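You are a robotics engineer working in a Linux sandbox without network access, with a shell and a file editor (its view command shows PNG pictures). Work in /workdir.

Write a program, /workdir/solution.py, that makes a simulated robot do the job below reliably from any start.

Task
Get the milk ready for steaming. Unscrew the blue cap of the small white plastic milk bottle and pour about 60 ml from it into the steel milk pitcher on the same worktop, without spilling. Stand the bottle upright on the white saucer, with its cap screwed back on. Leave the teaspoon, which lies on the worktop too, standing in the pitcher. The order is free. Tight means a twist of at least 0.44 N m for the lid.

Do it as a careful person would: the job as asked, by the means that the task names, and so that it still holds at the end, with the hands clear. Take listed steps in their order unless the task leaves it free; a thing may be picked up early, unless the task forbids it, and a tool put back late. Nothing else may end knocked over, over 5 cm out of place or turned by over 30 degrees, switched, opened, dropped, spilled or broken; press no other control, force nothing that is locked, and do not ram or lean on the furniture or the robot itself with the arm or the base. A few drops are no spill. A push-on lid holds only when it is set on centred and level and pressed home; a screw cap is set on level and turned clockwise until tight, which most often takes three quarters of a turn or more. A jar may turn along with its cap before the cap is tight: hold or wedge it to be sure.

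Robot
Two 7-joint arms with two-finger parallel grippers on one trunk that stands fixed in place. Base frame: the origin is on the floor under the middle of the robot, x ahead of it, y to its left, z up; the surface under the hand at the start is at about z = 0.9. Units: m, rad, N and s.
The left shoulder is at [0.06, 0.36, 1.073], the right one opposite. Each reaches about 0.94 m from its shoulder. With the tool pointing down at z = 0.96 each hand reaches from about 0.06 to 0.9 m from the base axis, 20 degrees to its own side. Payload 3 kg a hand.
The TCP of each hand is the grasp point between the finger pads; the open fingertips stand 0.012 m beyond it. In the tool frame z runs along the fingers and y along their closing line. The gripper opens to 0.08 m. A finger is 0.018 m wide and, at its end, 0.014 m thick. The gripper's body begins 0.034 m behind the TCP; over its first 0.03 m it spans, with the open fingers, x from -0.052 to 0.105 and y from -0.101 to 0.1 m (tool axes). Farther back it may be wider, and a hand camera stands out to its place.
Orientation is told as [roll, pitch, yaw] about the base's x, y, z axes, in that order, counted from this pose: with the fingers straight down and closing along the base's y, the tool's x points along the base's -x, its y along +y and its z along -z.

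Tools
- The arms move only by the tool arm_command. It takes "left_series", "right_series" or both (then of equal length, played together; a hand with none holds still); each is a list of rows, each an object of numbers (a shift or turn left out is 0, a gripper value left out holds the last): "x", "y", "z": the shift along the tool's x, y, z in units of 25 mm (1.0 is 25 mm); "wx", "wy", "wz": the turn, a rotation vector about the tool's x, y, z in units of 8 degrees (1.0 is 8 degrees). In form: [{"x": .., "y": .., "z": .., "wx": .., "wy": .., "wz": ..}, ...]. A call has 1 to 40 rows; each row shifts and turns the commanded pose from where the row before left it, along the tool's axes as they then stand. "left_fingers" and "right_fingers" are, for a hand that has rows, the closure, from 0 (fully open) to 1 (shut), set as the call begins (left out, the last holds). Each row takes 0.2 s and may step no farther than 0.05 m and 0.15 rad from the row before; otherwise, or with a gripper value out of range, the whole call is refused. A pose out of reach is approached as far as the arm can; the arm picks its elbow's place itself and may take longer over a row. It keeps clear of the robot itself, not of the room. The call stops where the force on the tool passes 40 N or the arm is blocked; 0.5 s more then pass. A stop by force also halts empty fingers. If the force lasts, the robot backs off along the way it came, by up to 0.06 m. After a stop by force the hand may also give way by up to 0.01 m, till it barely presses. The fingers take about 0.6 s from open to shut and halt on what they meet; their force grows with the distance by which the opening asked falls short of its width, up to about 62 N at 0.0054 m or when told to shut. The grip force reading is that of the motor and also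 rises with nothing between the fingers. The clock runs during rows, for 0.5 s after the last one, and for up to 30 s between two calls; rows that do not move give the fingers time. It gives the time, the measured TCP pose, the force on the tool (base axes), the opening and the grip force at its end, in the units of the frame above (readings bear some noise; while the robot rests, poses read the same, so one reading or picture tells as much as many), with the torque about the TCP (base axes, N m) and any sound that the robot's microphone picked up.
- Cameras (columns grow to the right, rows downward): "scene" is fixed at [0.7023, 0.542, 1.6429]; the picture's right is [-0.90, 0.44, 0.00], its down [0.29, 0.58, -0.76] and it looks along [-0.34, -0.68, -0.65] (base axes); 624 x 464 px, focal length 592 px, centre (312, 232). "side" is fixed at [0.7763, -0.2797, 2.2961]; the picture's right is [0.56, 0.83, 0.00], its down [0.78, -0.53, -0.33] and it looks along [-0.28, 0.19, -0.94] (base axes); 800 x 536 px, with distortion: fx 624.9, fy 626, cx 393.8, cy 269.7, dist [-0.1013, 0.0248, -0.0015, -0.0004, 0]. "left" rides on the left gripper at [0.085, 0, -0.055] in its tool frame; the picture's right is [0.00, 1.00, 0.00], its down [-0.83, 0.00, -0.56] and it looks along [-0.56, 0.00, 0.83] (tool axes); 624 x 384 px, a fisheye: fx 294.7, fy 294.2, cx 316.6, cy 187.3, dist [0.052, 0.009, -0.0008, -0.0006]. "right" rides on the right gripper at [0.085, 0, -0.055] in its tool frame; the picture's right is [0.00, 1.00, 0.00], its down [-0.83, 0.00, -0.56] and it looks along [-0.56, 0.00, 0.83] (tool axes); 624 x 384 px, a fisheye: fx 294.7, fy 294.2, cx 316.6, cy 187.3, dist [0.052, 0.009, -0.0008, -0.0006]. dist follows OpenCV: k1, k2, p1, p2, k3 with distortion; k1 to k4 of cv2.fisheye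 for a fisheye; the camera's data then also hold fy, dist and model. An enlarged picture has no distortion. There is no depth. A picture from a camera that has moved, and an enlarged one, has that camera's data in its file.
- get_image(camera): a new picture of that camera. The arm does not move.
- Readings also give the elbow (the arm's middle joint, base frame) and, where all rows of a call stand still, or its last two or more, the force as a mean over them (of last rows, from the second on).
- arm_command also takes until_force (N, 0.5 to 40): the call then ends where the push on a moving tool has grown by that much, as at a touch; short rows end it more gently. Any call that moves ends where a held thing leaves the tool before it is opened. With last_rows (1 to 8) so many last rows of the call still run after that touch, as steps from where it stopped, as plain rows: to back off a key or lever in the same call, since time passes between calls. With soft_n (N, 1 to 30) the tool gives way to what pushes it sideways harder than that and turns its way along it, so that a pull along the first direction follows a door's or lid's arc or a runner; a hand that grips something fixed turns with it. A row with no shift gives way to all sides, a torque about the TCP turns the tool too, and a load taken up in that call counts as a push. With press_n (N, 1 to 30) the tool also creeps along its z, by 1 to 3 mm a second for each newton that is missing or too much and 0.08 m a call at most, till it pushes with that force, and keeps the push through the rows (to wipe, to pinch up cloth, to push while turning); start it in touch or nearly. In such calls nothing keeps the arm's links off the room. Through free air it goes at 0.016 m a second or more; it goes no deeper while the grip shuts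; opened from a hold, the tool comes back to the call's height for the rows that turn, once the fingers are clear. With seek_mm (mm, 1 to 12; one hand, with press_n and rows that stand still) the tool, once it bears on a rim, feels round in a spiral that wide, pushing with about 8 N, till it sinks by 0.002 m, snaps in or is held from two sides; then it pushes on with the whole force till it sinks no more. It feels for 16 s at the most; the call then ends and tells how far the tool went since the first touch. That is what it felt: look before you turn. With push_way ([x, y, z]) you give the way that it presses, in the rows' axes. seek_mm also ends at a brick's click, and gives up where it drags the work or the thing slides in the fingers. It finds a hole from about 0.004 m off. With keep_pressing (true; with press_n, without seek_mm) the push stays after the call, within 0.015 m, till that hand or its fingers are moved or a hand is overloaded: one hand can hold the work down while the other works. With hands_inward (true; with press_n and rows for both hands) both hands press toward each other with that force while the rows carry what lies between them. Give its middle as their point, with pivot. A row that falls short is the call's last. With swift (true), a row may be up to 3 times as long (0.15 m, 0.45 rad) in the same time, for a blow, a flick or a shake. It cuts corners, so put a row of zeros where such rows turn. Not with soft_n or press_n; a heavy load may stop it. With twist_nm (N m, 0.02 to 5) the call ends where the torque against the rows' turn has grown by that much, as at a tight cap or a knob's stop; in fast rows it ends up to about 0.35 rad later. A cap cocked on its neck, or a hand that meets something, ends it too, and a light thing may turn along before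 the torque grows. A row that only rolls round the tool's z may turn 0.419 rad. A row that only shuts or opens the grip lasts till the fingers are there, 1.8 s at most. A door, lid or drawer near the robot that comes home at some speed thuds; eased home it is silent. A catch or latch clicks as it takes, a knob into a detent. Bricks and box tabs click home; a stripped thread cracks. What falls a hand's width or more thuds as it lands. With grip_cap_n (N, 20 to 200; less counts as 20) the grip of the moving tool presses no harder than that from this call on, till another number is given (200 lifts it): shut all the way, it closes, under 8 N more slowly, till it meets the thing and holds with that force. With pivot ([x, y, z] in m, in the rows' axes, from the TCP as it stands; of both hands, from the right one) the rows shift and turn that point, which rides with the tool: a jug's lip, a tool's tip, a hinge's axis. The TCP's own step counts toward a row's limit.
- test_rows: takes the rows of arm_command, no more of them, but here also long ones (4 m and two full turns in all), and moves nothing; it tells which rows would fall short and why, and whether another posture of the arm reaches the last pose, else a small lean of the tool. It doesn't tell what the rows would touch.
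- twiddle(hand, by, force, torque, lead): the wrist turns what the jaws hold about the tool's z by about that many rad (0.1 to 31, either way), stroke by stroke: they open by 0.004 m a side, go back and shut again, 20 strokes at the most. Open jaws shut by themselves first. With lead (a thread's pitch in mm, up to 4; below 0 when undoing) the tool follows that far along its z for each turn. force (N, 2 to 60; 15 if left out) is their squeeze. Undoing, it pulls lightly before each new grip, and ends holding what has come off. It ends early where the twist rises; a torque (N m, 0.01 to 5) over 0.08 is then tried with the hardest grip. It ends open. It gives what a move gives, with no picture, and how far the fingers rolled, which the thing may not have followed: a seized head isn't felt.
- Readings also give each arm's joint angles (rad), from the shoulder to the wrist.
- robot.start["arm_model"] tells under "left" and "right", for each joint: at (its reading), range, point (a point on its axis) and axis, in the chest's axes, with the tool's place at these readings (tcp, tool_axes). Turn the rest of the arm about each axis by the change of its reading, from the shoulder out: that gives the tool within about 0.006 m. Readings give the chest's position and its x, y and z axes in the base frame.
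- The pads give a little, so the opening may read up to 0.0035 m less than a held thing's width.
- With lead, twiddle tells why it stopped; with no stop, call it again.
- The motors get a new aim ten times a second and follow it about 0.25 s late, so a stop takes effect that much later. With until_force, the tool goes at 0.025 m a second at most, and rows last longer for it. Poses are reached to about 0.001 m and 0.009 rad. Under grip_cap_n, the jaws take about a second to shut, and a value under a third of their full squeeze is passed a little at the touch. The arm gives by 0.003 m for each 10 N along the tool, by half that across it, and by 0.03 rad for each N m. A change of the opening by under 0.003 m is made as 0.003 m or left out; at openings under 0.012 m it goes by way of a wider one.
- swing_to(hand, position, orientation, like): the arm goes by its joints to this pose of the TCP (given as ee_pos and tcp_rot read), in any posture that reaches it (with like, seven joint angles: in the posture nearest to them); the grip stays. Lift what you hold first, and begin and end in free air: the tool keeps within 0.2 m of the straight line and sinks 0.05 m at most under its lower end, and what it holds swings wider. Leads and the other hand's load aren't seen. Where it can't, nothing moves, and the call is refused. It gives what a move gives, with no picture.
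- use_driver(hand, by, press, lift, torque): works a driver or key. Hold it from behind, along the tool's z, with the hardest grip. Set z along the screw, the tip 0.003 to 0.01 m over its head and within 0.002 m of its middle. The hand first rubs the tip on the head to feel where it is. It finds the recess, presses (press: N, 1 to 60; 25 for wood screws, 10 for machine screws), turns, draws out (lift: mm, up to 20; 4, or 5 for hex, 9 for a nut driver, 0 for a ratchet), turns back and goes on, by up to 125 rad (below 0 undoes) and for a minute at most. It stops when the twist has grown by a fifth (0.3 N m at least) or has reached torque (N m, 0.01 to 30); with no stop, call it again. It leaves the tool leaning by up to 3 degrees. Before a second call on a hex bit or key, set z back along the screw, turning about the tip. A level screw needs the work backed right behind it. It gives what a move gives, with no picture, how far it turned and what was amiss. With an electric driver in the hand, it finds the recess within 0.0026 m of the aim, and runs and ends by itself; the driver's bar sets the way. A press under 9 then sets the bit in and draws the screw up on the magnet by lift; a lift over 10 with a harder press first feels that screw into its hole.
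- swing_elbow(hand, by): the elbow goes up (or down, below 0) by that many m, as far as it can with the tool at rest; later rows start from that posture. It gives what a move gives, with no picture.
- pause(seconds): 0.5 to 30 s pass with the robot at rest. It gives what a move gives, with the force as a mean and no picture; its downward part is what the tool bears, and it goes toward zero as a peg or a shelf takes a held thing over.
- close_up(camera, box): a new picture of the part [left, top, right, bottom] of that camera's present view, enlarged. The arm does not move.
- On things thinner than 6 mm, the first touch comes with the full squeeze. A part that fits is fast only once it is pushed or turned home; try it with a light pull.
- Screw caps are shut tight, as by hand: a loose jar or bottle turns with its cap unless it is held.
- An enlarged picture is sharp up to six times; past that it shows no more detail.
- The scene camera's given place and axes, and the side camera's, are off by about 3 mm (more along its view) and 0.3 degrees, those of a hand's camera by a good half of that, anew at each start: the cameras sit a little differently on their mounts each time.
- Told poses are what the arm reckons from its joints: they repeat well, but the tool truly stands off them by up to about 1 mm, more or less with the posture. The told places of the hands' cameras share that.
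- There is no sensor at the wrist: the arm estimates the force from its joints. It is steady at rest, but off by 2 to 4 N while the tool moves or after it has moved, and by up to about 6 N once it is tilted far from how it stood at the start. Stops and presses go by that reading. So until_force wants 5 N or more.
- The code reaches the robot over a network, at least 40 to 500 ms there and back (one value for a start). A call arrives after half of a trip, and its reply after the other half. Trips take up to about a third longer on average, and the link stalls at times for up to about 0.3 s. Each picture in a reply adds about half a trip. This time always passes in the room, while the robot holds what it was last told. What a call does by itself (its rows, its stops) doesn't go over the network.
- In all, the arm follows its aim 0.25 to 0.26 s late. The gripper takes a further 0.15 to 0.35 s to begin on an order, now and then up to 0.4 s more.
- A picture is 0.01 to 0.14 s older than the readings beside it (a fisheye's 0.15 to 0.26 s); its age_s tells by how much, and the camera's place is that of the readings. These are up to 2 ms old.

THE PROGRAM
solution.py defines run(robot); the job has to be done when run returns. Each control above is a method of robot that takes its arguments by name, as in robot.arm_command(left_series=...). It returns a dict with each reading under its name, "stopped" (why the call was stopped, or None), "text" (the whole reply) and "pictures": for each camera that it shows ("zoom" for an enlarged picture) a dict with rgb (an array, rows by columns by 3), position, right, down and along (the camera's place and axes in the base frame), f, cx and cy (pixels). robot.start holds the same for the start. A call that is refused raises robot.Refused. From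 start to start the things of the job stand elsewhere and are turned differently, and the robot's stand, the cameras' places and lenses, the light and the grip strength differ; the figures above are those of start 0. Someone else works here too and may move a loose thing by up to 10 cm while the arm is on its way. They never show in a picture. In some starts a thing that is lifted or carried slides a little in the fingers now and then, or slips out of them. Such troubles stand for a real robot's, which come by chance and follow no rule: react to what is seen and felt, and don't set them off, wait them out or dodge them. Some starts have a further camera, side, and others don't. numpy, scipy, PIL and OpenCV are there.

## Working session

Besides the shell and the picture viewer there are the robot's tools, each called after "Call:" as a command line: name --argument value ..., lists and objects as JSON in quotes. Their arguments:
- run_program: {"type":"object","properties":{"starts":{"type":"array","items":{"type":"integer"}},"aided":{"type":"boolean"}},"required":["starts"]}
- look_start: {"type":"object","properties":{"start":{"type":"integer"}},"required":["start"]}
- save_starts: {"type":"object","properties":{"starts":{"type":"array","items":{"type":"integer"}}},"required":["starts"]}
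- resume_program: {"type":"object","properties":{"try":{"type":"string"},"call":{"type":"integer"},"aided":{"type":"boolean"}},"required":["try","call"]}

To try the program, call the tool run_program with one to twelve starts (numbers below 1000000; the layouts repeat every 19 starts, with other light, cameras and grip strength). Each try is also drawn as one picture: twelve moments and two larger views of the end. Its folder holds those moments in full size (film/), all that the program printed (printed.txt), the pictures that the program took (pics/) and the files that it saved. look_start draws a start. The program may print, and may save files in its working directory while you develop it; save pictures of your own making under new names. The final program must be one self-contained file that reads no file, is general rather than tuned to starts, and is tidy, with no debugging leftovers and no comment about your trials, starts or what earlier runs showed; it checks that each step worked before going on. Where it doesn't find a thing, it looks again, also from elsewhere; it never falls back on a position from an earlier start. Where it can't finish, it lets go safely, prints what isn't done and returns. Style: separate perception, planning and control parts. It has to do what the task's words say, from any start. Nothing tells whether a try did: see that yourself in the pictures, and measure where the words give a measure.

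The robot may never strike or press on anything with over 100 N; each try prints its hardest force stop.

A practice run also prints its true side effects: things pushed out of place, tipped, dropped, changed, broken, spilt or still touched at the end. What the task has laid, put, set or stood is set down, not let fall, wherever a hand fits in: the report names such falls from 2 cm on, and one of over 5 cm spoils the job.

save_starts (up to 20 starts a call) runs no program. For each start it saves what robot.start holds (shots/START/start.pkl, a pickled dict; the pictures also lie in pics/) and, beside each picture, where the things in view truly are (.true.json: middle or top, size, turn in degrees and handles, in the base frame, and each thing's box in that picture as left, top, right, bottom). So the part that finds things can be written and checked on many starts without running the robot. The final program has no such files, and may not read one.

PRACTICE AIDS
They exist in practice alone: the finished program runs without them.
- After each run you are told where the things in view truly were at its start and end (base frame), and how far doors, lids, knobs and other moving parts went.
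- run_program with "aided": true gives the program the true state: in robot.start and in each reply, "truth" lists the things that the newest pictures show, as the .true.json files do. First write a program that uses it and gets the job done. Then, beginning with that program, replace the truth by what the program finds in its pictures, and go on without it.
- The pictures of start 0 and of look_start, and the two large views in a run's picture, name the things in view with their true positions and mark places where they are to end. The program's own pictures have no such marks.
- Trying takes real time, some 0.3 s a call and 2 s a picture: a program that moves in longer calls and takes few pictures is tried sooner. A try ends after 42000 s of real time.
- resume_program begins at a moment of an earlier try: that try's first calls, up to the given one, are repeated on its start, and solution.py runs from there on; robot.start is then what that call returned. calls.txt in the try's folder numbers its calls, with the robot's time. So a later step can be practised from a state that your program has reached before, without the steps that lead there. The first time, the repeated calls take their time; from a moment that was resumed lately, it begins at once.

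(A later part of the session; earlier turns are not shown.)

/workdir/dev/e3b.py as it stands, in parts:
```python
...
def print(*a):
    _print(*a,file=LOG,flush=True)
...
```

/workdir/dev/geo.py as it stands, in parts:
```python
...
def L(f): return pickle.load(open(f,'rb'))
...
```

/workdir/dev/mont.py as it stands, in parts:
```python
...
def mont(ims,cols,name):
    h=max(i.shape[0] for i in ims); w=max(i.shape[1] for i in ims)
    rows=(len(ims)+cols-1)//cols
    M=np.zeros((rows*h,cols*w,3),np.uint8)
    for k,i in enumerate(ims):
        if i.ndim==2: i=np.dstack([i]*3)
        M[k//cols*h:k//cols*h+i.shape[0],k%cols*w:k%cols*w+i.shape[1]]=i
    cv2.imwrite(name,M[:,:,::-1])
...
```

```bash
cd /workdir; ls; ls dev runs; for f in dev/common.py dev/mont.py dev/mp.py dev/lib0.py dev/e2.py dev/kin0.py dev/e3b.py; do echo "#### $f"; cat $f; done
```

```text
dev
pics
runs
shots
solution.py
start0
dev:
common.py
e1.py
e2.py
e2r.py
e3b.py
e3r.py
e4r.py
e5r.py
f1.py
f2.py
f3.py
geo.py
k1.py
k2.py
kin0.py
lib0.py
mont.py
mp.py
out
vol.py

runs:
002_start0
003_start12
003_start13
004_start0
005_start0
006_start1
006_start11
006_start16
006_start17
006_start18
006_start2
006_start4
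006_start6
006_start7
006_start8
#### dev/common.py
import pickle, json, glob, os, numpy as np
def load(s):
    d=pickle.load(open(f'/workdir/shots/{s}/start.pkl','rb'))
    T={}
    for f in glob.glob(f'/workdir/shots/{s}/pics/*.true.json'):
        cam=os.path.basename(f).split('_')[1].split('.')[0]
        for t in json.load(open(f))['things']:
            e=T.setdefault(t['name'],dict(t)); 
            e.setdefault('boxes',{})
            if 'box' in t: e['boxes'][cam]=t['box']
    return d,T
#### dev/mont.py
from common import *
import cv2,sys
def mont(ims,cols,name):
    h=max(i.shape[0] for i in ims); w=max(i.shape[1] for i in ims)
    rows=(len(ims)+cols-1)//cols
    M=np.zeros((rows*h,cols*w,3),np.uint8)
    for k,i in enumerate(ims):
        if i.ndim==2: i=np.dstack([i]*3)
        M[k//cols*h:k//cols*h+i.shape[0],k%cols*w:k%cols*w+i.shape[1]]=i
    cv2.imwrite(name,M[:,:,::-1])
if __name__=='__main__':
    for cam in ['scene','left','right']:
        ims=[]
        for s in range(1,10):
            d,T=load(s); im=d['pictures'][cam]['rgb'].copy(); cv2.putText(im,str(s),(5,25),0,0.8,(255,255,0),2); ims.append(im)
        mont(ims,3,f'out/m_{cam}_a.png')
        ims=[]
        for s in range(10,19):
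            d,T=load(s); im=d['pictures'][cam]['rgb'].copy(); cv2.putText(im,str(s),(5,25),0,0.8,(255,255,0),2); ims.append(im)
        mont(ims,3,f'out/m_{cam}_b.png')
#### dev/mp.py
import sys,cv2,numpy as np
from mont import mont
out=sys.argv[1]; cols=int(sys.argv[2]); sc=float(sys.argv[3])
ims=[]
for f in sys.argv[4:]:
    im=cv2.imread(f)[:,:,::-1].copy()
    if sc!=1: im=cv2.resize(im,None,fx=sc,fy=sc,interpolation=cv2.INTER_AREA if sc<1 else cv2.INTER_CUBIC)
    cv2.putText(im,'/'.join(f.split('/')[-1:])[:-4],(3,14),0,0.45,(255,255,0),1); ims.append(im)
mont(ims,cols,out)
#### dev/lib0.py
import numpy as np, pickle, time
from scipy.spatial.transform import Rotation as Rot
R0=np.diag([-1.,1.,-1.])
def rpy2R(r): return Rot.from_euler('xyz',r).as_matrix()@R0
def R2rpy(R): return Rot.from_matrix(R@R0.T).as_euler('xyz')
def rot(ax,a): 
    ax=np.array(ax,float); return Rot.from_rotvec(ax/np.linalg.norm(ax)*a).as_matrix()
X,Y,Z=np.eye(3)
def rows_between(p0,Ra,p1,Rb,step=0.04,turn=0.13,n=None):
    rv=Rot.from_matrix(Ra.T@Rb).as_rotvec()
    if n is None: n=max(1,int(np.ceil(max(np.linalg.norm(p1-p0)/step,np.linalg.norm(rv)/turn))))
    rows=[];R=Ra
    for k in range(n):
        d=R.T@(p1-p0)/n/0.025; w=rv/n/np.radians(8)
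        rows.append(dict(x=float(d[0]),y=float(d[1]),z=float(d[2]),wx=float(w[0]),wy=float(w[1]),wz=float(w[2])))
        R=R@Rot.from_rotvec(rv/n).as_matrix()
    return rows
class Bot:
    def __init__(s,robot):
        s.r=robot; s.last=robot.start; s.truth={}; s.n=0; s.note(robot.start)
    def note(s,o):
        if 'left_ee_pos' in o: s.last=o
        for t in o.get('truth',[]) or []:
            s.truth[t['name']]=t
        return o
    def pose(s,h): return np.array(s.last[h+'_ee_pos']),rpy2R(s.last[h+'_tcp_rot'])
    def move(s,h,p,R=None,step=0.04,turn=0.13,**kw):
        p0,Ra=s.pose(h)
        if R is None: R=Ra
        rows=rows_between(p0,Ra,np.array(p,float),R,step,turn)
        for i in range(0,len(rows),40):
            o=s.note(s.r.arm_command(**{h+'_series':rows[i:i+40]},**kw))
            if o['stopped']: print('STOP',o['stopped']); break
        p1,R1=s.pose(h)
        print('move',h,np.round(p,4),'err',np.round((p1-p)*1000,1),np.round(np.degrees(Rot.from_matrix(R1@R.T).as_rotvec()),1),'q',s.last[h+'_joint angles'],'F',s.last[h+'_contact_force'],'T',s.last[h+'_ft_torque'],'t',s.last['clock'])
        return o
    def pic(s,cam,name=None):
        o=s.note(s.r.get_image(camera=cam)); p=o['pictures'][cam]
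        if name: pickle.dump((p,{k:v for k,v in s.last.items() if k!='pictures'},s.truth),open(name+'.pkl','wb'))
        return p
def cam_pose(eye,target,up):
    """tool pose so that hand camera at eye looks at target with picture-up near 'up'"""
    a=np.array(target,float)-eye; a/=np.linalg.norm(a)
    r=np.cross(a,up); r/=np.linalg.norm(r); d=np.cross(a,r)
    C=np.array([[0,1,0],[-0.8275,0,-0.5615],[-0.5615,0,0.8275]]).T
    R=np.array([r,d,a]).T@C.T
    R=Rot.from_matrix(R).as_matrix()
    return np.array(eye)-R@np.array([0.085,0,-0.055]),R
#### dev/e2.py
def project(p,P):
    d=np.atleast_2d(P)-p['position']; x,y,z=d@p['right'],d@p['down'],d@p['along']
    if p.get('model')=='fisheye':
        r=np.hypot(x,y); th=np.arctan2(r,z); k=p['dist']; t2=th*th
        s=th*(1+t2*(k[0]+t2*(k[1]+t2*(k[2]+t2*k[3]))))/np.maximum(r,1e-9); u,v=x*s,y*s
    else: u,v=x/z,y/z
    return np.stack([p['cx']+p['f']*u,p['cy']+p.get('fy',p['f'])*v],-1)
def hand_cam(b,h):
    c=dict(position=np.array([0.085,0,-0.055]),right=Y,down=np.array([-0.8275,0,-0.5615]),along=np.array([-0.5615,0,0.8275]),f=294.7,fy=294.2,cx=316.6,cy=187.3,dist=[0.052,0.009,-0.0008,-0.0006],model='fisheye',rgb=np.zeros((384,624,3))); p0,Ra=np.zeros(3),np.eye(3); p,R=b.pose(h)
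    M=R@Ra.T
    c['position']=p+M@(c['position']-p0)
    for k in('right','down','along'): c[k]=M@c[k]
    return c
def zoom(b,cam,P,rad,name=None):
    c=hand_cam(b,cam) if cam in('left','right') else b.r.start['pictures'][cam]
    u=project(c,P)[0]; r=rad*c['f']/np.linalg.norm(P-c['position']); H,W=c['rgb'].shape[:2]
    box=[int(max(0,u[0]-r)),int(max(0,u[1]-r)),int(min(W,u[0]+r)),int(min(H,u[1]+r))]
    o=b.note(b.r.close_up(camera=cam,box=box)); p=o['pictures']['zoom']
    if name: pickle.dump((p,{k:v for k,v in b.last.items() if k!='pictures'},b.truth),open(name+'.pkl','wb'))
    return p
def pitcher_axis(t):
    a=np.radians(t['yaw']); return np.array(t['centre'][:2])+0.0165*np.array([np.cos(a),np.sin(a)])
#### dev/kin0.py
class Chain:
    def __init__(s,start,h):
        m=start['arm_model'][h]; C=np.array(start['chest axes']).T; o=np.array(start['chest position'])
        s.at=np.array(m['at']); s.lo,s.hi=np.array(m['range']).T
        s.pt=np.array(m['point'])@C.T+o; s.ax=np.array(m['axis'])@C.T; s.ax/=np.linalg.norm(s.ax,axis=1)[:,None]
        s.tcp=C@m['tcp']+o; s.R=Rot.from_matrix(C@np.array(m['tool_axes']).T).as_matrix()
    def fk(s,q):
        Rs=Rot.from_rotvec(s.ax*(q-s.at)[:,None]).as_matrix()
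        R=np.eye(3); t=np.zeros(3); P=np.empty((7,3)); A=np.empty((7,3))
        for i in range(7):
            P[i]=R@s.pt[i]+t; A[i]=R@s.ax[i]
            R=R@Rs[i]; t=P[i]-R@s.pt[i]
        return R@s.tcp+t,R@s.R,P,A
    def ik(s,p,R,q,it=60,rest=None):
        q=np.array(q,float)
        for k in range(it):
            tp,tR,P,A=s.fk(q)
            e=np.r_[p-tp,0.3*Rot.from_matrix(R@tR.T).as_rotvec()]
            if np.linalg.norm(e)<2e-4 and (rest is None or k>25): return q,True
            J=np.vstack([np.cross(A,tp-P).T,0.3*A.T])
            Ji=J.T@np.linalg.inv(J@J.T+1e-4*np.eye(6))
            dq=Ji@e
            if rest is not None and k<25: dq+=0.3*(np.eye(7)-Ji@J)@(rest-q)
            dq*=min(1,0.3/np.abs(dq).max())
            q=np.clip(q+dq,s.lo+0.03,s.hi-0.03)
        return q,False
def tool(heading,down,roll=0):
    """tool z along heading, 'down' rad below horizontal, camera on lower/back side"""
    return rot(Z,heading)@rot(Y,down-np.pi/2)@R0@rot(Z,roll)
#### dev/e3b.py
import sys
LOG=open('log.txt','w')
_print=print
def print(*a):
    _print(*a,file=LOG,flush=True)
np.set_printoptions(precision=4,suppress=True,linewidth=200)
def st(b,tag=''):
    o=b.last
    print(tag,'t',o['clock'],'stopped',o['stopped'],{k:v for k,v in o.items() if k not in('text','pictures','truth','clock','stopped','arm_model') and not any(w in k for w in('chest','joint','elbow'))})
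def tr(b,names=('milk bottle','lid')):
    for n in names:
        t=b.truth.get(n); print('  truth',n,t and {k:v for k,v in t.items() if k not in('name',)})
def still(b,h,n=3,**kw):
    o=b.note(b.r.arm_command(**{h+'_series':[{'x':0}]*n},**kw)); return o
```

```bash
cd /workdir; for f in dev/e3r.py dev/e4r.py dev/e5r.py dev/geo.py dev/vol.py dev/f3.py; do echo "#### $f"; cat $f; done; ls -la --time-style=full-iso runs/006_start*/start.pkl runs/006_start*/log.txt; ls runs/006_start1
```

```text
#### dev/e3r.py
def run(robot):
    b=Bot(robot)
    cap=np.array(b.truth['lid']['centre'])
    cr=Chain(robot.start,'right')
    S=np.array([0.55,0.0,1.13]); Rr=tool(np.radians(90),0)
    pre=S-Rr[:,2]*0.09
    b.move('right',[0.42,-0.42,1.33],R0)
    b.move('left',cap+[0,0,0.1],R0); b.pic('left','above')
    b.move('left',cap+[0,0,0.003],R0,step=0.02); b.pic('left','at')
    still(b,'left',8,left_fingers=1,grip_cap_n=40); st(b,'grip')
    b.move('left',cap+[0,0,0.02],R0,step=0.01); st(b,'lift'); b.pic('left','lift'); tr(b)
    top=S+[0,0.005,0.151-0.06]
    b.move('left',[cap[0],cap[1],top[2]],R0,step=0.03)
    b.move('left',top,R0,step=0.03); st(b,'station')
    q,ok=cr.ik(pre,Rr,[0.2,0.2,0.1,2.2,1.7,1.1,-2.4],rest=np.array([0.3,0.2,0,2.0,1.5,1.2,-2])); print('plan',q,ok)
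    b.move('right',pre+[0,-0.05,0.05],Rr)
    b.move('right',pre,Rr); b.pic('right','pre'); b.pic('scene'); tr(b)
    b.move('right',S,Rr,step=0.015); st(b,'in'); b.pic('right','in')
    still(b,'right',8,right_fingers=1,grip_cap_n=35); st(b,'grip right'); b.pic('right','held'); tr(b)
    o=b.note(robot.twiddle(hand='left',by=-9.0,force=40,torque=2.0,lead=-3)); print(o['text']); b.pic('left','tw'); b.pic('side'); tr(b)
#### dev/e4r.py
PROF=np.array([(0.036,0.0),(0.036,0.100),(0.033,0.112),(0.027,0.123),(0.021,0.133),(0.021,0.139),(0.019,0.153)])
def pour_pose(P,hd,th,ax,rim=0.996,inset=0.016,clear=0.008):
    R=tool(hd,th); u=np.array([np.cos(hd),np.sin(hd),0])
    zz=np.linspace(0,0.153,80); rr=np.interp(zz,PROF[:,1],PROF[:,0])
    hor=(rr-0.018)*np.cos(th)+(zz-0.153)*np.sin(th); ver=-(rr-0.018)*np.sin(th)+(zz-0.153)*np.cos(th)
    over=hor>-(inset+0.014+0.006)
    h=max(0.012,clear-ver[over].min())
    lip=np.r_[P,rim+h]-u*(0.030-inset)
    return lip-R@(ax+[0,0,0.018]),R,h
def run(robot):
    b=Bot(robot)
    p,R=b.pose('left'); b.move('left',p+[0,0,0.03],R,step=0.01); b.pic('left','off'); tr(b); st(b)
    b.move('left',p+[0.04,0.0,0.09],R0); still(b,'left',1)
    mouth=np.array([0.55,0.0055,1.222]); b.pic('left','m0'); zoom(b,'left',mouth,0.045,'mouth')
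    ax=np.array([-0.092,0,0.0055])
    P=np.array([0.346,-0.008])+0.018*np.array([np.cos(np.radians(-156)),np.sin(np.radians(-156))]); hd=np.radians(115)
    pt=np.r_[P,0.97]
    a,e=np.radians([80,62]); eye=pt+0.30*np.array([np.cos(a)*np.cos(e),np.sin(a)*np.cos(e),np.sin(e)])
    p,R=cam_pose(eye,pt+np.array([np.cos(a),np.sin(a),0])*-0.15,np.array([np.cos(a),np.sin(a),0])*1.0-Z*0.1)
    print(p,R)
    b.move('left',[0.45,0.15,1.35],R0)
    b.move('left',p,R); still(b,'left',1); zoom(b,'left',pt,0.07,'lev0')
    p,R,h=pour_pose(P,hd,np.radians(35),ax)
    b.move('right',p+[0,0,0.05]-0.03*np.array([np.cos(hd),np.sin(hd),0]),tool(hd,np.radians(15)),step=0.02,turn=0.05)
    b.move('right',p,R,step=0.01,turn=0.05); b.pic('scene'); b.pic('left')
    for th in range(40,66,4):
        p,R,h=pour_pose(P,hd,np.radians(th),ax); print(th,h)
        b.move('right',p,R,step=0.005,turn=0.02); zoom(b,'left',pt+[0,0,0.02],0.07,f'lev{th}')
    tr(b,['milk bottle','milk pitcher'])
#### dev/e5r.py
def go(b,goals,step=0.04,turn=0.13):
    rows={h:rows_between(*b.pose(h),np.array(g[0],float),g[1],step,turn) for h,g in goals.items()}
    n=max(len(r) for r in rows.values())
    rows={h+'_series':rows_between(*b.pose(h),np.array(g[0],float),g[1],n=n)+[{'x':0}]*2 for h,g in goals.items()}
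    o=b.note(b.r.arm_command(**rows))
    for h,g in goals.items():
        p1,R1=b.pose(h); print('go',h,np.round(g[0],3),np.round((p1-g[0])*1000,1),b.last[h+'_joint angles'],o['stopped'])
def save(b,p,name): pickle.dump((p,{k:v for k,v in b.last.items() if k!='pictures'},b.truth),open(name+'.pkl','wb'))
def run(robot):
    b=Bot(robot)
    pickle.dump(robot.start,open('start.pkl','wb'))
    for k,(L,R,t) in enumerate([((0.40,0.13,1.27),(0.40,-0.20,1.27),20),((0.55,0.10,1.22),(0.55,-0.23,1.22),10),((0.70,0.13,1.18),(0.70,-0.20,1.18),0)]):
        Rt=tool(0,np.radians(90+t))
        go(b,dict(left=(L,Rt),right=(R,Rt)))
        for h in('left','right'):
            b.pic(h,f's{k}{h}')
            save(b,b.note(robot.close_up(camera=h,box=[160,0,472,300]))['pictures']['zoom'],f'z{k}{h}')
    go(b,dict(left=((0.5,0.1,1.22),R0),right=((0.4,-0.38,1.3),R0)))
    T=b.truth; sh=np.array([0.06,0.36])
    a=np.radians(T['milk pitcher']['yaw'])
    things=dict(cap=(np.r_[T['lid']['centre'][:2],1.05],0.06,1.17),pit=(np.r_[np.array(T['milk pitcher']['centre'][:2])+0.018*np.array([np.cos(a),np.sin(a)]),0.98],0.09,1.17),sp=(np.array(T['teaspoon']['centre']),0.10,1.12))
    for n,(P,rad,z) in things.items():
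        v=P[:2]-sh; d=np.linalg.norm(v); v/=d; hd=np.arctan2(v[1],v[0]); w=np.array([-v[1],v[0]])
        for k,(off,side,yaw) in enumerate([(0.03,0.0,0),(-0.02,-0.08,0.5),(-0.04,0.03,-0.4)]):
            q=sh+v*min(d+off,0.72+off)+w*side
            q[1]=min(q[1],0.19)
            go(b,dict(left=(np.r_[q,z],tool(hd+yaw,np.pi/2))))
            b.pic('left',f'w{n}{k}'); zoom(b,'left',P,rad,f'{n}{k}')
        p,_=b.pose('left'); go(b,dict(left=(np.r_[p[:2],1.17],R0)))
#### dev/geo.py
import numpy as np, pickle, cv2
from scipy.spatial.transform import Rotation as Rot
exec(open('/workdir/dev/lib0.py').read()); exec(open('/workdir/dev/e2.py').read())
from mont import mont
def L(f): return pickle.load(open(f,'rb'))
def rectify(p,c,z,half,res):
    g=np.arange(-half,half,res)+res/2
    xx,yy=np.meshgrid(c[0]+g,c[1]-g)
    P=np.stack([xx,yy,np.full_like(xx,z)],-1).reshape(-1,3)
    uv=project(p,P).reshape(len(g),len(g),2).astype(np.float32)
    return cv2.remap(p['rgb'],uv[...,0],uv[...,1],cv2.INTER_LINEAR)
def circ(c,r,z,n=180):
    a=np.linspace(0,2*np.pi,n); return np.stack([c[0]+r*np.cos(a),c[1]+r*np.sin(a),np.full(n,z)],1)
def draw(im,p,P,col=(255,0,0),sc=1):
    uv=(project(p,P)+0.5)*sc-0.5
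    cv2.polylines(im,[np.round(uv*16).astype(np.int32)],False,col,1,cv2.LINE_AA,4)
def samp(g,p,P):
    uv=project(p,P.reshape(-1,3)).astype(np.float32).reshape(P.shape[:-1]+(2,))
    if uv.ndim==2: uv=uv[None]
    return cv2.remap(g,uv[...,0],uv[...,1],cv2.INTER_LINEAR)
#### dev/vol.py
import numpy as np
PROF=np.array([(0.031,0.001),(0.0352,0.008),(0.0352,0.100),(0.0322,0.112),(0.0262,0.123),(0.0185,0.132),(0.017,0.135),(0.017,0.153)])
zz=np.linspace(0.001,0.153,300); rr=np.interp(zz,PROF[:,1],PROF[:,0]); dz=zz[1]-zz[0]
def V(th,head=0):
    # liquid where  z cos - x sin <= 0.153 cos - 0.017 sin + head
    x0=(zz*np.cos(th)-(0.153*np.cos(th)-0.017*np.sin(th)+head))/np.sin(th)
    c=np.clip(x0/rr,-1,1); return (rr**2*(np.arccos(c)-c*np.sqrt(1-c*c))).sum()*dz*1e6
if __name__=='__main__':
    cum=np.cumsum(np.pi*rr**2)*dz*1e6
    for d in range(20,96,4):
        v=V(np.radians(d)); print(d,round(v),round(V(np.radians(d),0.003)),round(V(np.radians(d),0.006)),'level',round(np.interp(v,cum,zz),4))
#### dev/f3.py
from geo import *
P=np.array([0.346,-0.008])+0.018*np.array([np.cos(np.radians(-156)),np.sin(np.radians(-156))])
from scipy.optimize import minimize
ims=[]
for n in (0,40,52,56,60,64):
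    p,_,_=L(f'../runs/005_start0/lev{n}.pkl')
    g=np.log(p['rgb'].astype(np.float32).mean(2)+5); G=cv2.GaussianBlur(g,(0,0),1.2)-cv2.GaussianBlur(g,(0,0),4)
    a=np.radians(-156+np.linspace(55,305,200))
    def sc(x):
        Q=np.stack([x[0]+0.031*np.cos(a),x[1]+0.031*np.sin(a),np.full(200,0.996)],1); return -np.clip(samp(G,p,Q),-.1,.2).mean()
    c=min(([P[0]+i,P[1]+j] for i in np.arange(-.005,.005,.0002) for j in np.arange(-.005,.005,.0002)),key=sc)
    az=np.arctan2(*(c-p['position'][:2])[::-1])
    A,Zz=np.meshgrid(az+np.radians(np.linspace(-80,80,320)),np.linspace(0.998,0.938,300))
    r=np.interp(Zz,[0.92,0.95,0.98,0.996],[0.0405,0.0355,0.0305,0.0305])
    Q=np.stack([c[0]+r*np.cos(A),c[1]+r*np.sin(A),Zz],-1)
    im=samp(p['rgb'],p,Q); ims.append(np.clip(im*2.0,0,255).astype(np.uint8)); print(c)
mont(ims,6,'out/a.png')
-rw-r--r-- 1 agent agent    2019 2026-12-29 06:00:23.454902198 +0000 runs/006_start1/log.txt
-rw-r--r-- 1 agent agent 3600417 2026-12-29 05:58:08.883095941 +0000 runs/006_start1/start.pkl
-rw-r--r-- 1 agent agent    2024 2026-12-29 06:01:15.119257840 +0000 runs/006_start11/log.txt
-rw-r--r-- 1 agent agent 3600593 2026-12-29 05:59:11.694905264 +0000 runs/006_start11/start.pkl
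-rw-r--r-- 1 agent agent    2000 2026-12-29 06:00:35.074901702 +0000 runs/006_start16/log.txt
-rw-r--r-- 1 agent agent 3600568 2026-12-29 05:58:11.954907816 +0000 runs/006_start16/start.pkl
-rw-r--r-- 1 agent agent    2002 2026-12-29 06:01:25.306899556 +0000 runs/006_start17/log.txt
-rw-r--r-- 1 agent agent 3600580 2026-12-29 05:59:05.882905512 +0000 runs/006_start17/start.pkl
-rw-r--r-- 1 agent agent    2015 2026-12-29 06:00:28.642901977 +0000 runs/006_start18/log.txt
-rw-r--r-- 1 agent agent 3600589 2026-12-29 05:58:09.653790346 +0000 runs/006_start18/start.pkl
-rw-r--r-- 1 agent agent    2013 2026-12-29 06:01:10.718900179 +0000 runs/006_start2/log.txt
-rw-r--r-- 1 agent agent 3600328 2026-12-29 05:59:09.686905350 +0000 runs/006_start2/start.pkl
-rw-r--r-- 1 agent agent    2020 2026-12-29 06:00:47.826901157 +0000 runs/006_start4/log.txt
-rw-r--r-- 1 agent agent 3600590 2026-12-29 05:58:12.110907809 +0000 runs/006_start4/start.pkl
-rw-r--r-- 1 agent agent    2009 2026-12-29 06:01:14.634900012 +0000 runs/006_start6/log.txt
-rw-r--r-- 1 agent agent 3600582 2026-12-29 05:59:04.526905570 +0000 runs/006_start6/start.pkl
-rw-r--r-- 1 agent agent    2015 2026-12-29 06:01:02.406900534 +0000 runs/006_start7/log.txt
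-rw-r--r-- 1 agent agent 3600591 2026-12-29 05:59:06.930905467 +0000 runs/006_start7/start.pkl
-rw-r--r-- 1 agent agent    2021 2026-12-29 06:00:19.526902366 +0000 runs/006_start8/log.txt
-rw-r--r-- 1 agent agent 3600309 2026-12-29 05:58:05.252507098 +0000 runs/006_start8/start.pkl
calls.txt
cap0.pkl
cap1.pkl
cap2.pkl
film
film.png
log.txt
pics
pit0.pkl
pit1.pkl
pit2.pkl
printed.txt
s0left.pkl
s0right.pkl
s1left.pkl
s1right.pkl
s2left.pkl
s2right.pkl
solution.py
sp0.pkl
sp1.pkl
sp2.pkl
start.pkl
wcap0.pkl
wcap1.pkl
wcap2.pkl
wpit0.pkl
wpit1.pkl
wpit2.pkl
wsp0.pkl
wsp1.pkl
wsp2.pkl
z0left.pkl
z0right.pkl
z1left.pkl
z1right.pkl
z2left.pkl
z2right.pkl
```

```bash
cd /workdir/dev; cat > v1.py <<'E'
from geo import *
import sys
s=sys.argv[1]
ims=[]
for n in ['s0left','s0right','s1left','s1right','s2left','s2right']:
    p,_,_=L(f'../runs/006_start{s}/{n}.pkl'); ims.append(p['rgb'])
mont(ims,2,'out/a.png')
ims=[]
for n in ['cap0','cap1','cap2','pit0','pit1','pit2','sp0','sp1','sp2']:
    p,_,T=L(f'../runs/006_start{s}/{n}.pkl'); im=p['rgb']; sc=480/max(im.shape[:2]); ims.append(cv2.resize(im,None,fx=sc,fy=sc,interpolation=cv2.INTER_AREA))
mont(ims,3,'out/b.png')
for k,t in T.items(): print(k,{a:b for a,b in t.items() if a not in('name','box')})
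E
python3 v1.py 2; cat ../runs/006_start2/log.txt
```

```text
milk bottle {'centre': [0.404, -0.239, 0.976], 'size': [0.072, 0.072, 0.153], 'yaw': 164.0, 'tilt': 0, 'foot_top_z': [0.9, 1.053]}
milk pitcher {'centre': [0.447, 0.121, 0.948], 'size': [0.118, 0.083, 0.097], 'yaw': -36.0, 'tilt': 0, 'foot_top_z': [0.9, 0.997]}
saucer {'centre': [0.719, -0.112, 0.909], 'size': [0.12, 0.12, 0.018], 'yaw': 5.0, 'tilt': 0, 'foot_top_z': [0.9, 0.918]}
teaspoon {'centre': [0.568, 0.13, 0.907], 'size': [0.14, 0.029, 0.014], 'yaw': -85.0, 'tilt': 0, 'foot_top_z': [0.9, 0.914], 'handles': [[0.566, 0.149, 0.907]]}
lid {'centre': [0.404, -0.239, 1.048], 'size': [0.042, 0.042, 0.016], 'yaw': 164.0, 'tilt': 0, 'foot_top_z': [1.04, 1.056]}
steam wand {'centre': [0.521, 0.375, 1.104], 'handles': [[0.521, 0.381, 1.112]], 'moves': 'turns', 'axis': [-1.0, -0.05, 0.0], 'pivot': [0.518, 0.433, 1.132], 'now': 42.0, 'shut_open': [0.0, 65.0]}
chocolate syrup lid {'centre': [0.338, -0.484, 1.104], 'handles': [[0.329, -0.465, 1.108]], 'moves': 'turns', 'axis': [-0.9, -0.44, 0.0], 'pivot': [0.348, -0.504, 1.102], 'now': 163.0, 'shut_open': [0.0, 165.0]}
power button {'centre': [0.545, 0.455, 1.164], 'handles': [[0.546, 0.453, 1.164]], 'moves': 'slides', 'axis': [-0.42, 0.91, 0.0], 'now': -0.0, 'shut_open': [0.0, 0.002]}
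espresso button {'centre': [0.571, 0.467, 1.164], 'handles': [[0.572, 0.465, 1.164]], 'moves': 'slides', 'axis': [-0.42, 0.91, 0.0], 'now': -0.0, 'shut_open': [0.0, 0.002]}
stemmed glass {'centre': [0.405, -0.415, 0.981], 'size': [0.089, 0.087, 0.162], 'yaw': 90.0, 'tilt': 0, 'foot_top_z': [0.9, 1.062]}
steam dial {'centre': [0.587, 0.465, 1.123], 'handles': [[0.591, 0.456, 1.123]], 'moves': 'turns', 'axis': [-0.42, 0.91, 0.0], 'pivot': [0.582, 0.476, 1.123], 'now': 0.0, 'shut_open': [0.0, -60.0]}
long coffee button {'centre': [0.596, 0.479, 1.164], 'handles': [[0.597, 0.476, 1.164]], 'moves': 'slides', 'axis': [-0.42, 0.91, 0.0], 'now': -0.0, 'shut_open': [0.0, 0.002]}
syrup cap {'centre': [0.403, -0.619, 1.202], 'size': [0.034, 0.034, 0.021], 'yaw': 130.0, 'tilt': 0, 'foot_top_z': [1.191, 1.212]}
rinse button {'centre': [0.622, 0.49, 1.164], 'handles': [[0.623, 0.488, 1.164]], 'moves': 'slides', 'axis': [-0.42, 0.91, 0.0], 'now': -0.0, 'shut_open': [0.0, 0.002]}
chocolate syrup bottle {'centre': [0.357, -0.523, 1.003], 'size': [0.102, 0.06, 0.206], 'yaw': 116.0, 'tilt': 0, 'foot_top_z': [0.9, 1.106]}
shot glass {'centre': [0.513, -0.53, 0.934], 'size': [0.062, 0.06, 0.068], 'yaw': 130.0, 'tilt': 0, 'foot_top_z': [0.9, 0.968]}
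drip grid {'centre': [0.606, 0.423, 0.932], 'size': [0.24, 0.099, 0.003], 'yaw': 25.0, 'tilt': 0, 'foot_top_z': [0.93, 0.933]}
drip tray {'centre': [0.593, 0.451, 0.916], 'size': [0.252, 0.174, 0.033], 'yaw': 25.0, 'tilt': 0, 'foot_top_z': [0.9, 0.933]}
syrup bottle {'centre': [0.403, -0.619, 1.054], 'size': [0.082, 0.082, 0.309], 'yaw': 130.0, 'tilt': 0, 'foot_top_z': [0.9, 1.209]}
top island drawer {'centre': [0.532, 0.092, 0.747], 'handles': [[0.308, 0.093, 0.805]], 'moves': 'slides', 'axis': [-1.0, 0.0, 0.0], 'now': 0.0, 'shut_open': [0.0, 0.42]}
water tank {'centre': [0.464, 0.555, 1.0], 'size': [0.093, 0.244, 0.127], 'yaw': 25.0, 'tilt': 0, 'foot_top_z': [0.936, 1.064]}
go left [0.4  0.13 1.27] [ 0.2 -0.1  0.4] [0.361, -0.241, 0.117, 1.787, 0.195, 1.904, 0.506] None
go right [ 0.4  -0.2   1.27] [-0.7  0.2  0.3] [0.133, -0.337, 0.183, 1.869, 0.173, 1.936, 0.332] None
go left [0.55 0.1  1.22] [-0.5 -0.4  0. ] [0.342, 0.093, 0.122, 1.545, 0.068, 1.662, 0.464] None
go right [ 0.55 -0.23  1.22] [ 0.8 -0.1 -0.3] [0.087, -0.054, 0.148, 1.719, 0.047, 1.646, 0.234] None
go left [0.7  0.13 1.18] [-0.2  0.4  0.4] [0.293, 0.417, 0.072, 1.215, -0.035, 1.508, 0.36] None
go right [ 0.7  -0.2   1.18] [-0.5  0.6 -0.2] [0.122, 0.335, 0.155, 1.342, -0.051, 1.468, 0.274] None
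go left [0.5  0.1  1.22] [ 0.2 -0.5  0. ] [0.367, -0.161, 0.154, 1.868, 0.026, 1.431, 0.515] None
go right [ 0.4  -0.38  1.3 ] [ 1.  -1.2  0.3] [-0.016, -0.621, -0.03, 2.068, -0.016, 1.695, -0.042] None
go left [ 0.419 -0.265  1.17 ] [ 7.7 31.2  4.9] [0.738, 0.527, 0.424, 1.101, -0.208, 1.552, 0.157] None
go left [ 0.325 -0.261  1.17 ] [100.8  26.7   4.9] [0.74, 0.529, 0.426, 1.1, -0.208, 1.552, 0.159] None
go left [ 0.41  -0.189  1.17 ] [-0.3 -0.1  0.1] [0.597, 0.33, 0.501, 1.415, -0.157, 1.435, -0.346] None
go left [ 0.41 -0.19  1.17] [-0.1  0.3 -0.3] [0.723, 0.312, 0.344, 1.417, -0.103, 1.431, 1.061] None
go left [0.487 0.095 1.17 ] [-0.2  0.7  0. ] [0.419, -0.188, 0.124, 2.025, 0.028, 1.306, -0.021] None
go left [0.402 0.053 1.17 ] [ 0.2 -0.7 -0.2] [0.48, -0.325, 0.223, 2.154, 0.066, 1.306, 0.613] None
go left [0.443 0.157 1.17 ] [-0.4  0.3  0.2] [0.522, -0.4, -0.03, 2.231, -0.012, 1.312, -0.456] None
go left [0.443 0.157 1.17 ] [ 0.1  0.  -0.1] [0.363, -0.405, 0.103, 2.236, 0.045, 1.306, 0.447] None
go left [0.595 0.118 1.12 ] [-0.1  0.3 -0.1] [0.36, 0.089, 0.066, 1.831, -0.003, 1.222, 0.0] None
go left [0.517 0.065 1.12 ] [ 0.2 -0.2 -0.2] [0.436, -0.042, 0.136, 1.99, 0.0, 1.197, 0.651] None
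go left [0.544 0.174 1.12 ] [-0.1  0.1 -0.2] [0.365, -0.117, 0.0, 2.077, 0.007, 1.187, -0.464] None
go left [0.544 0.174 1.17 ] [ 0.1  0.1 -0.1] [0.316, -0.141, 0.052, 1.976, 0.0, 1.304, 0.368] None
```

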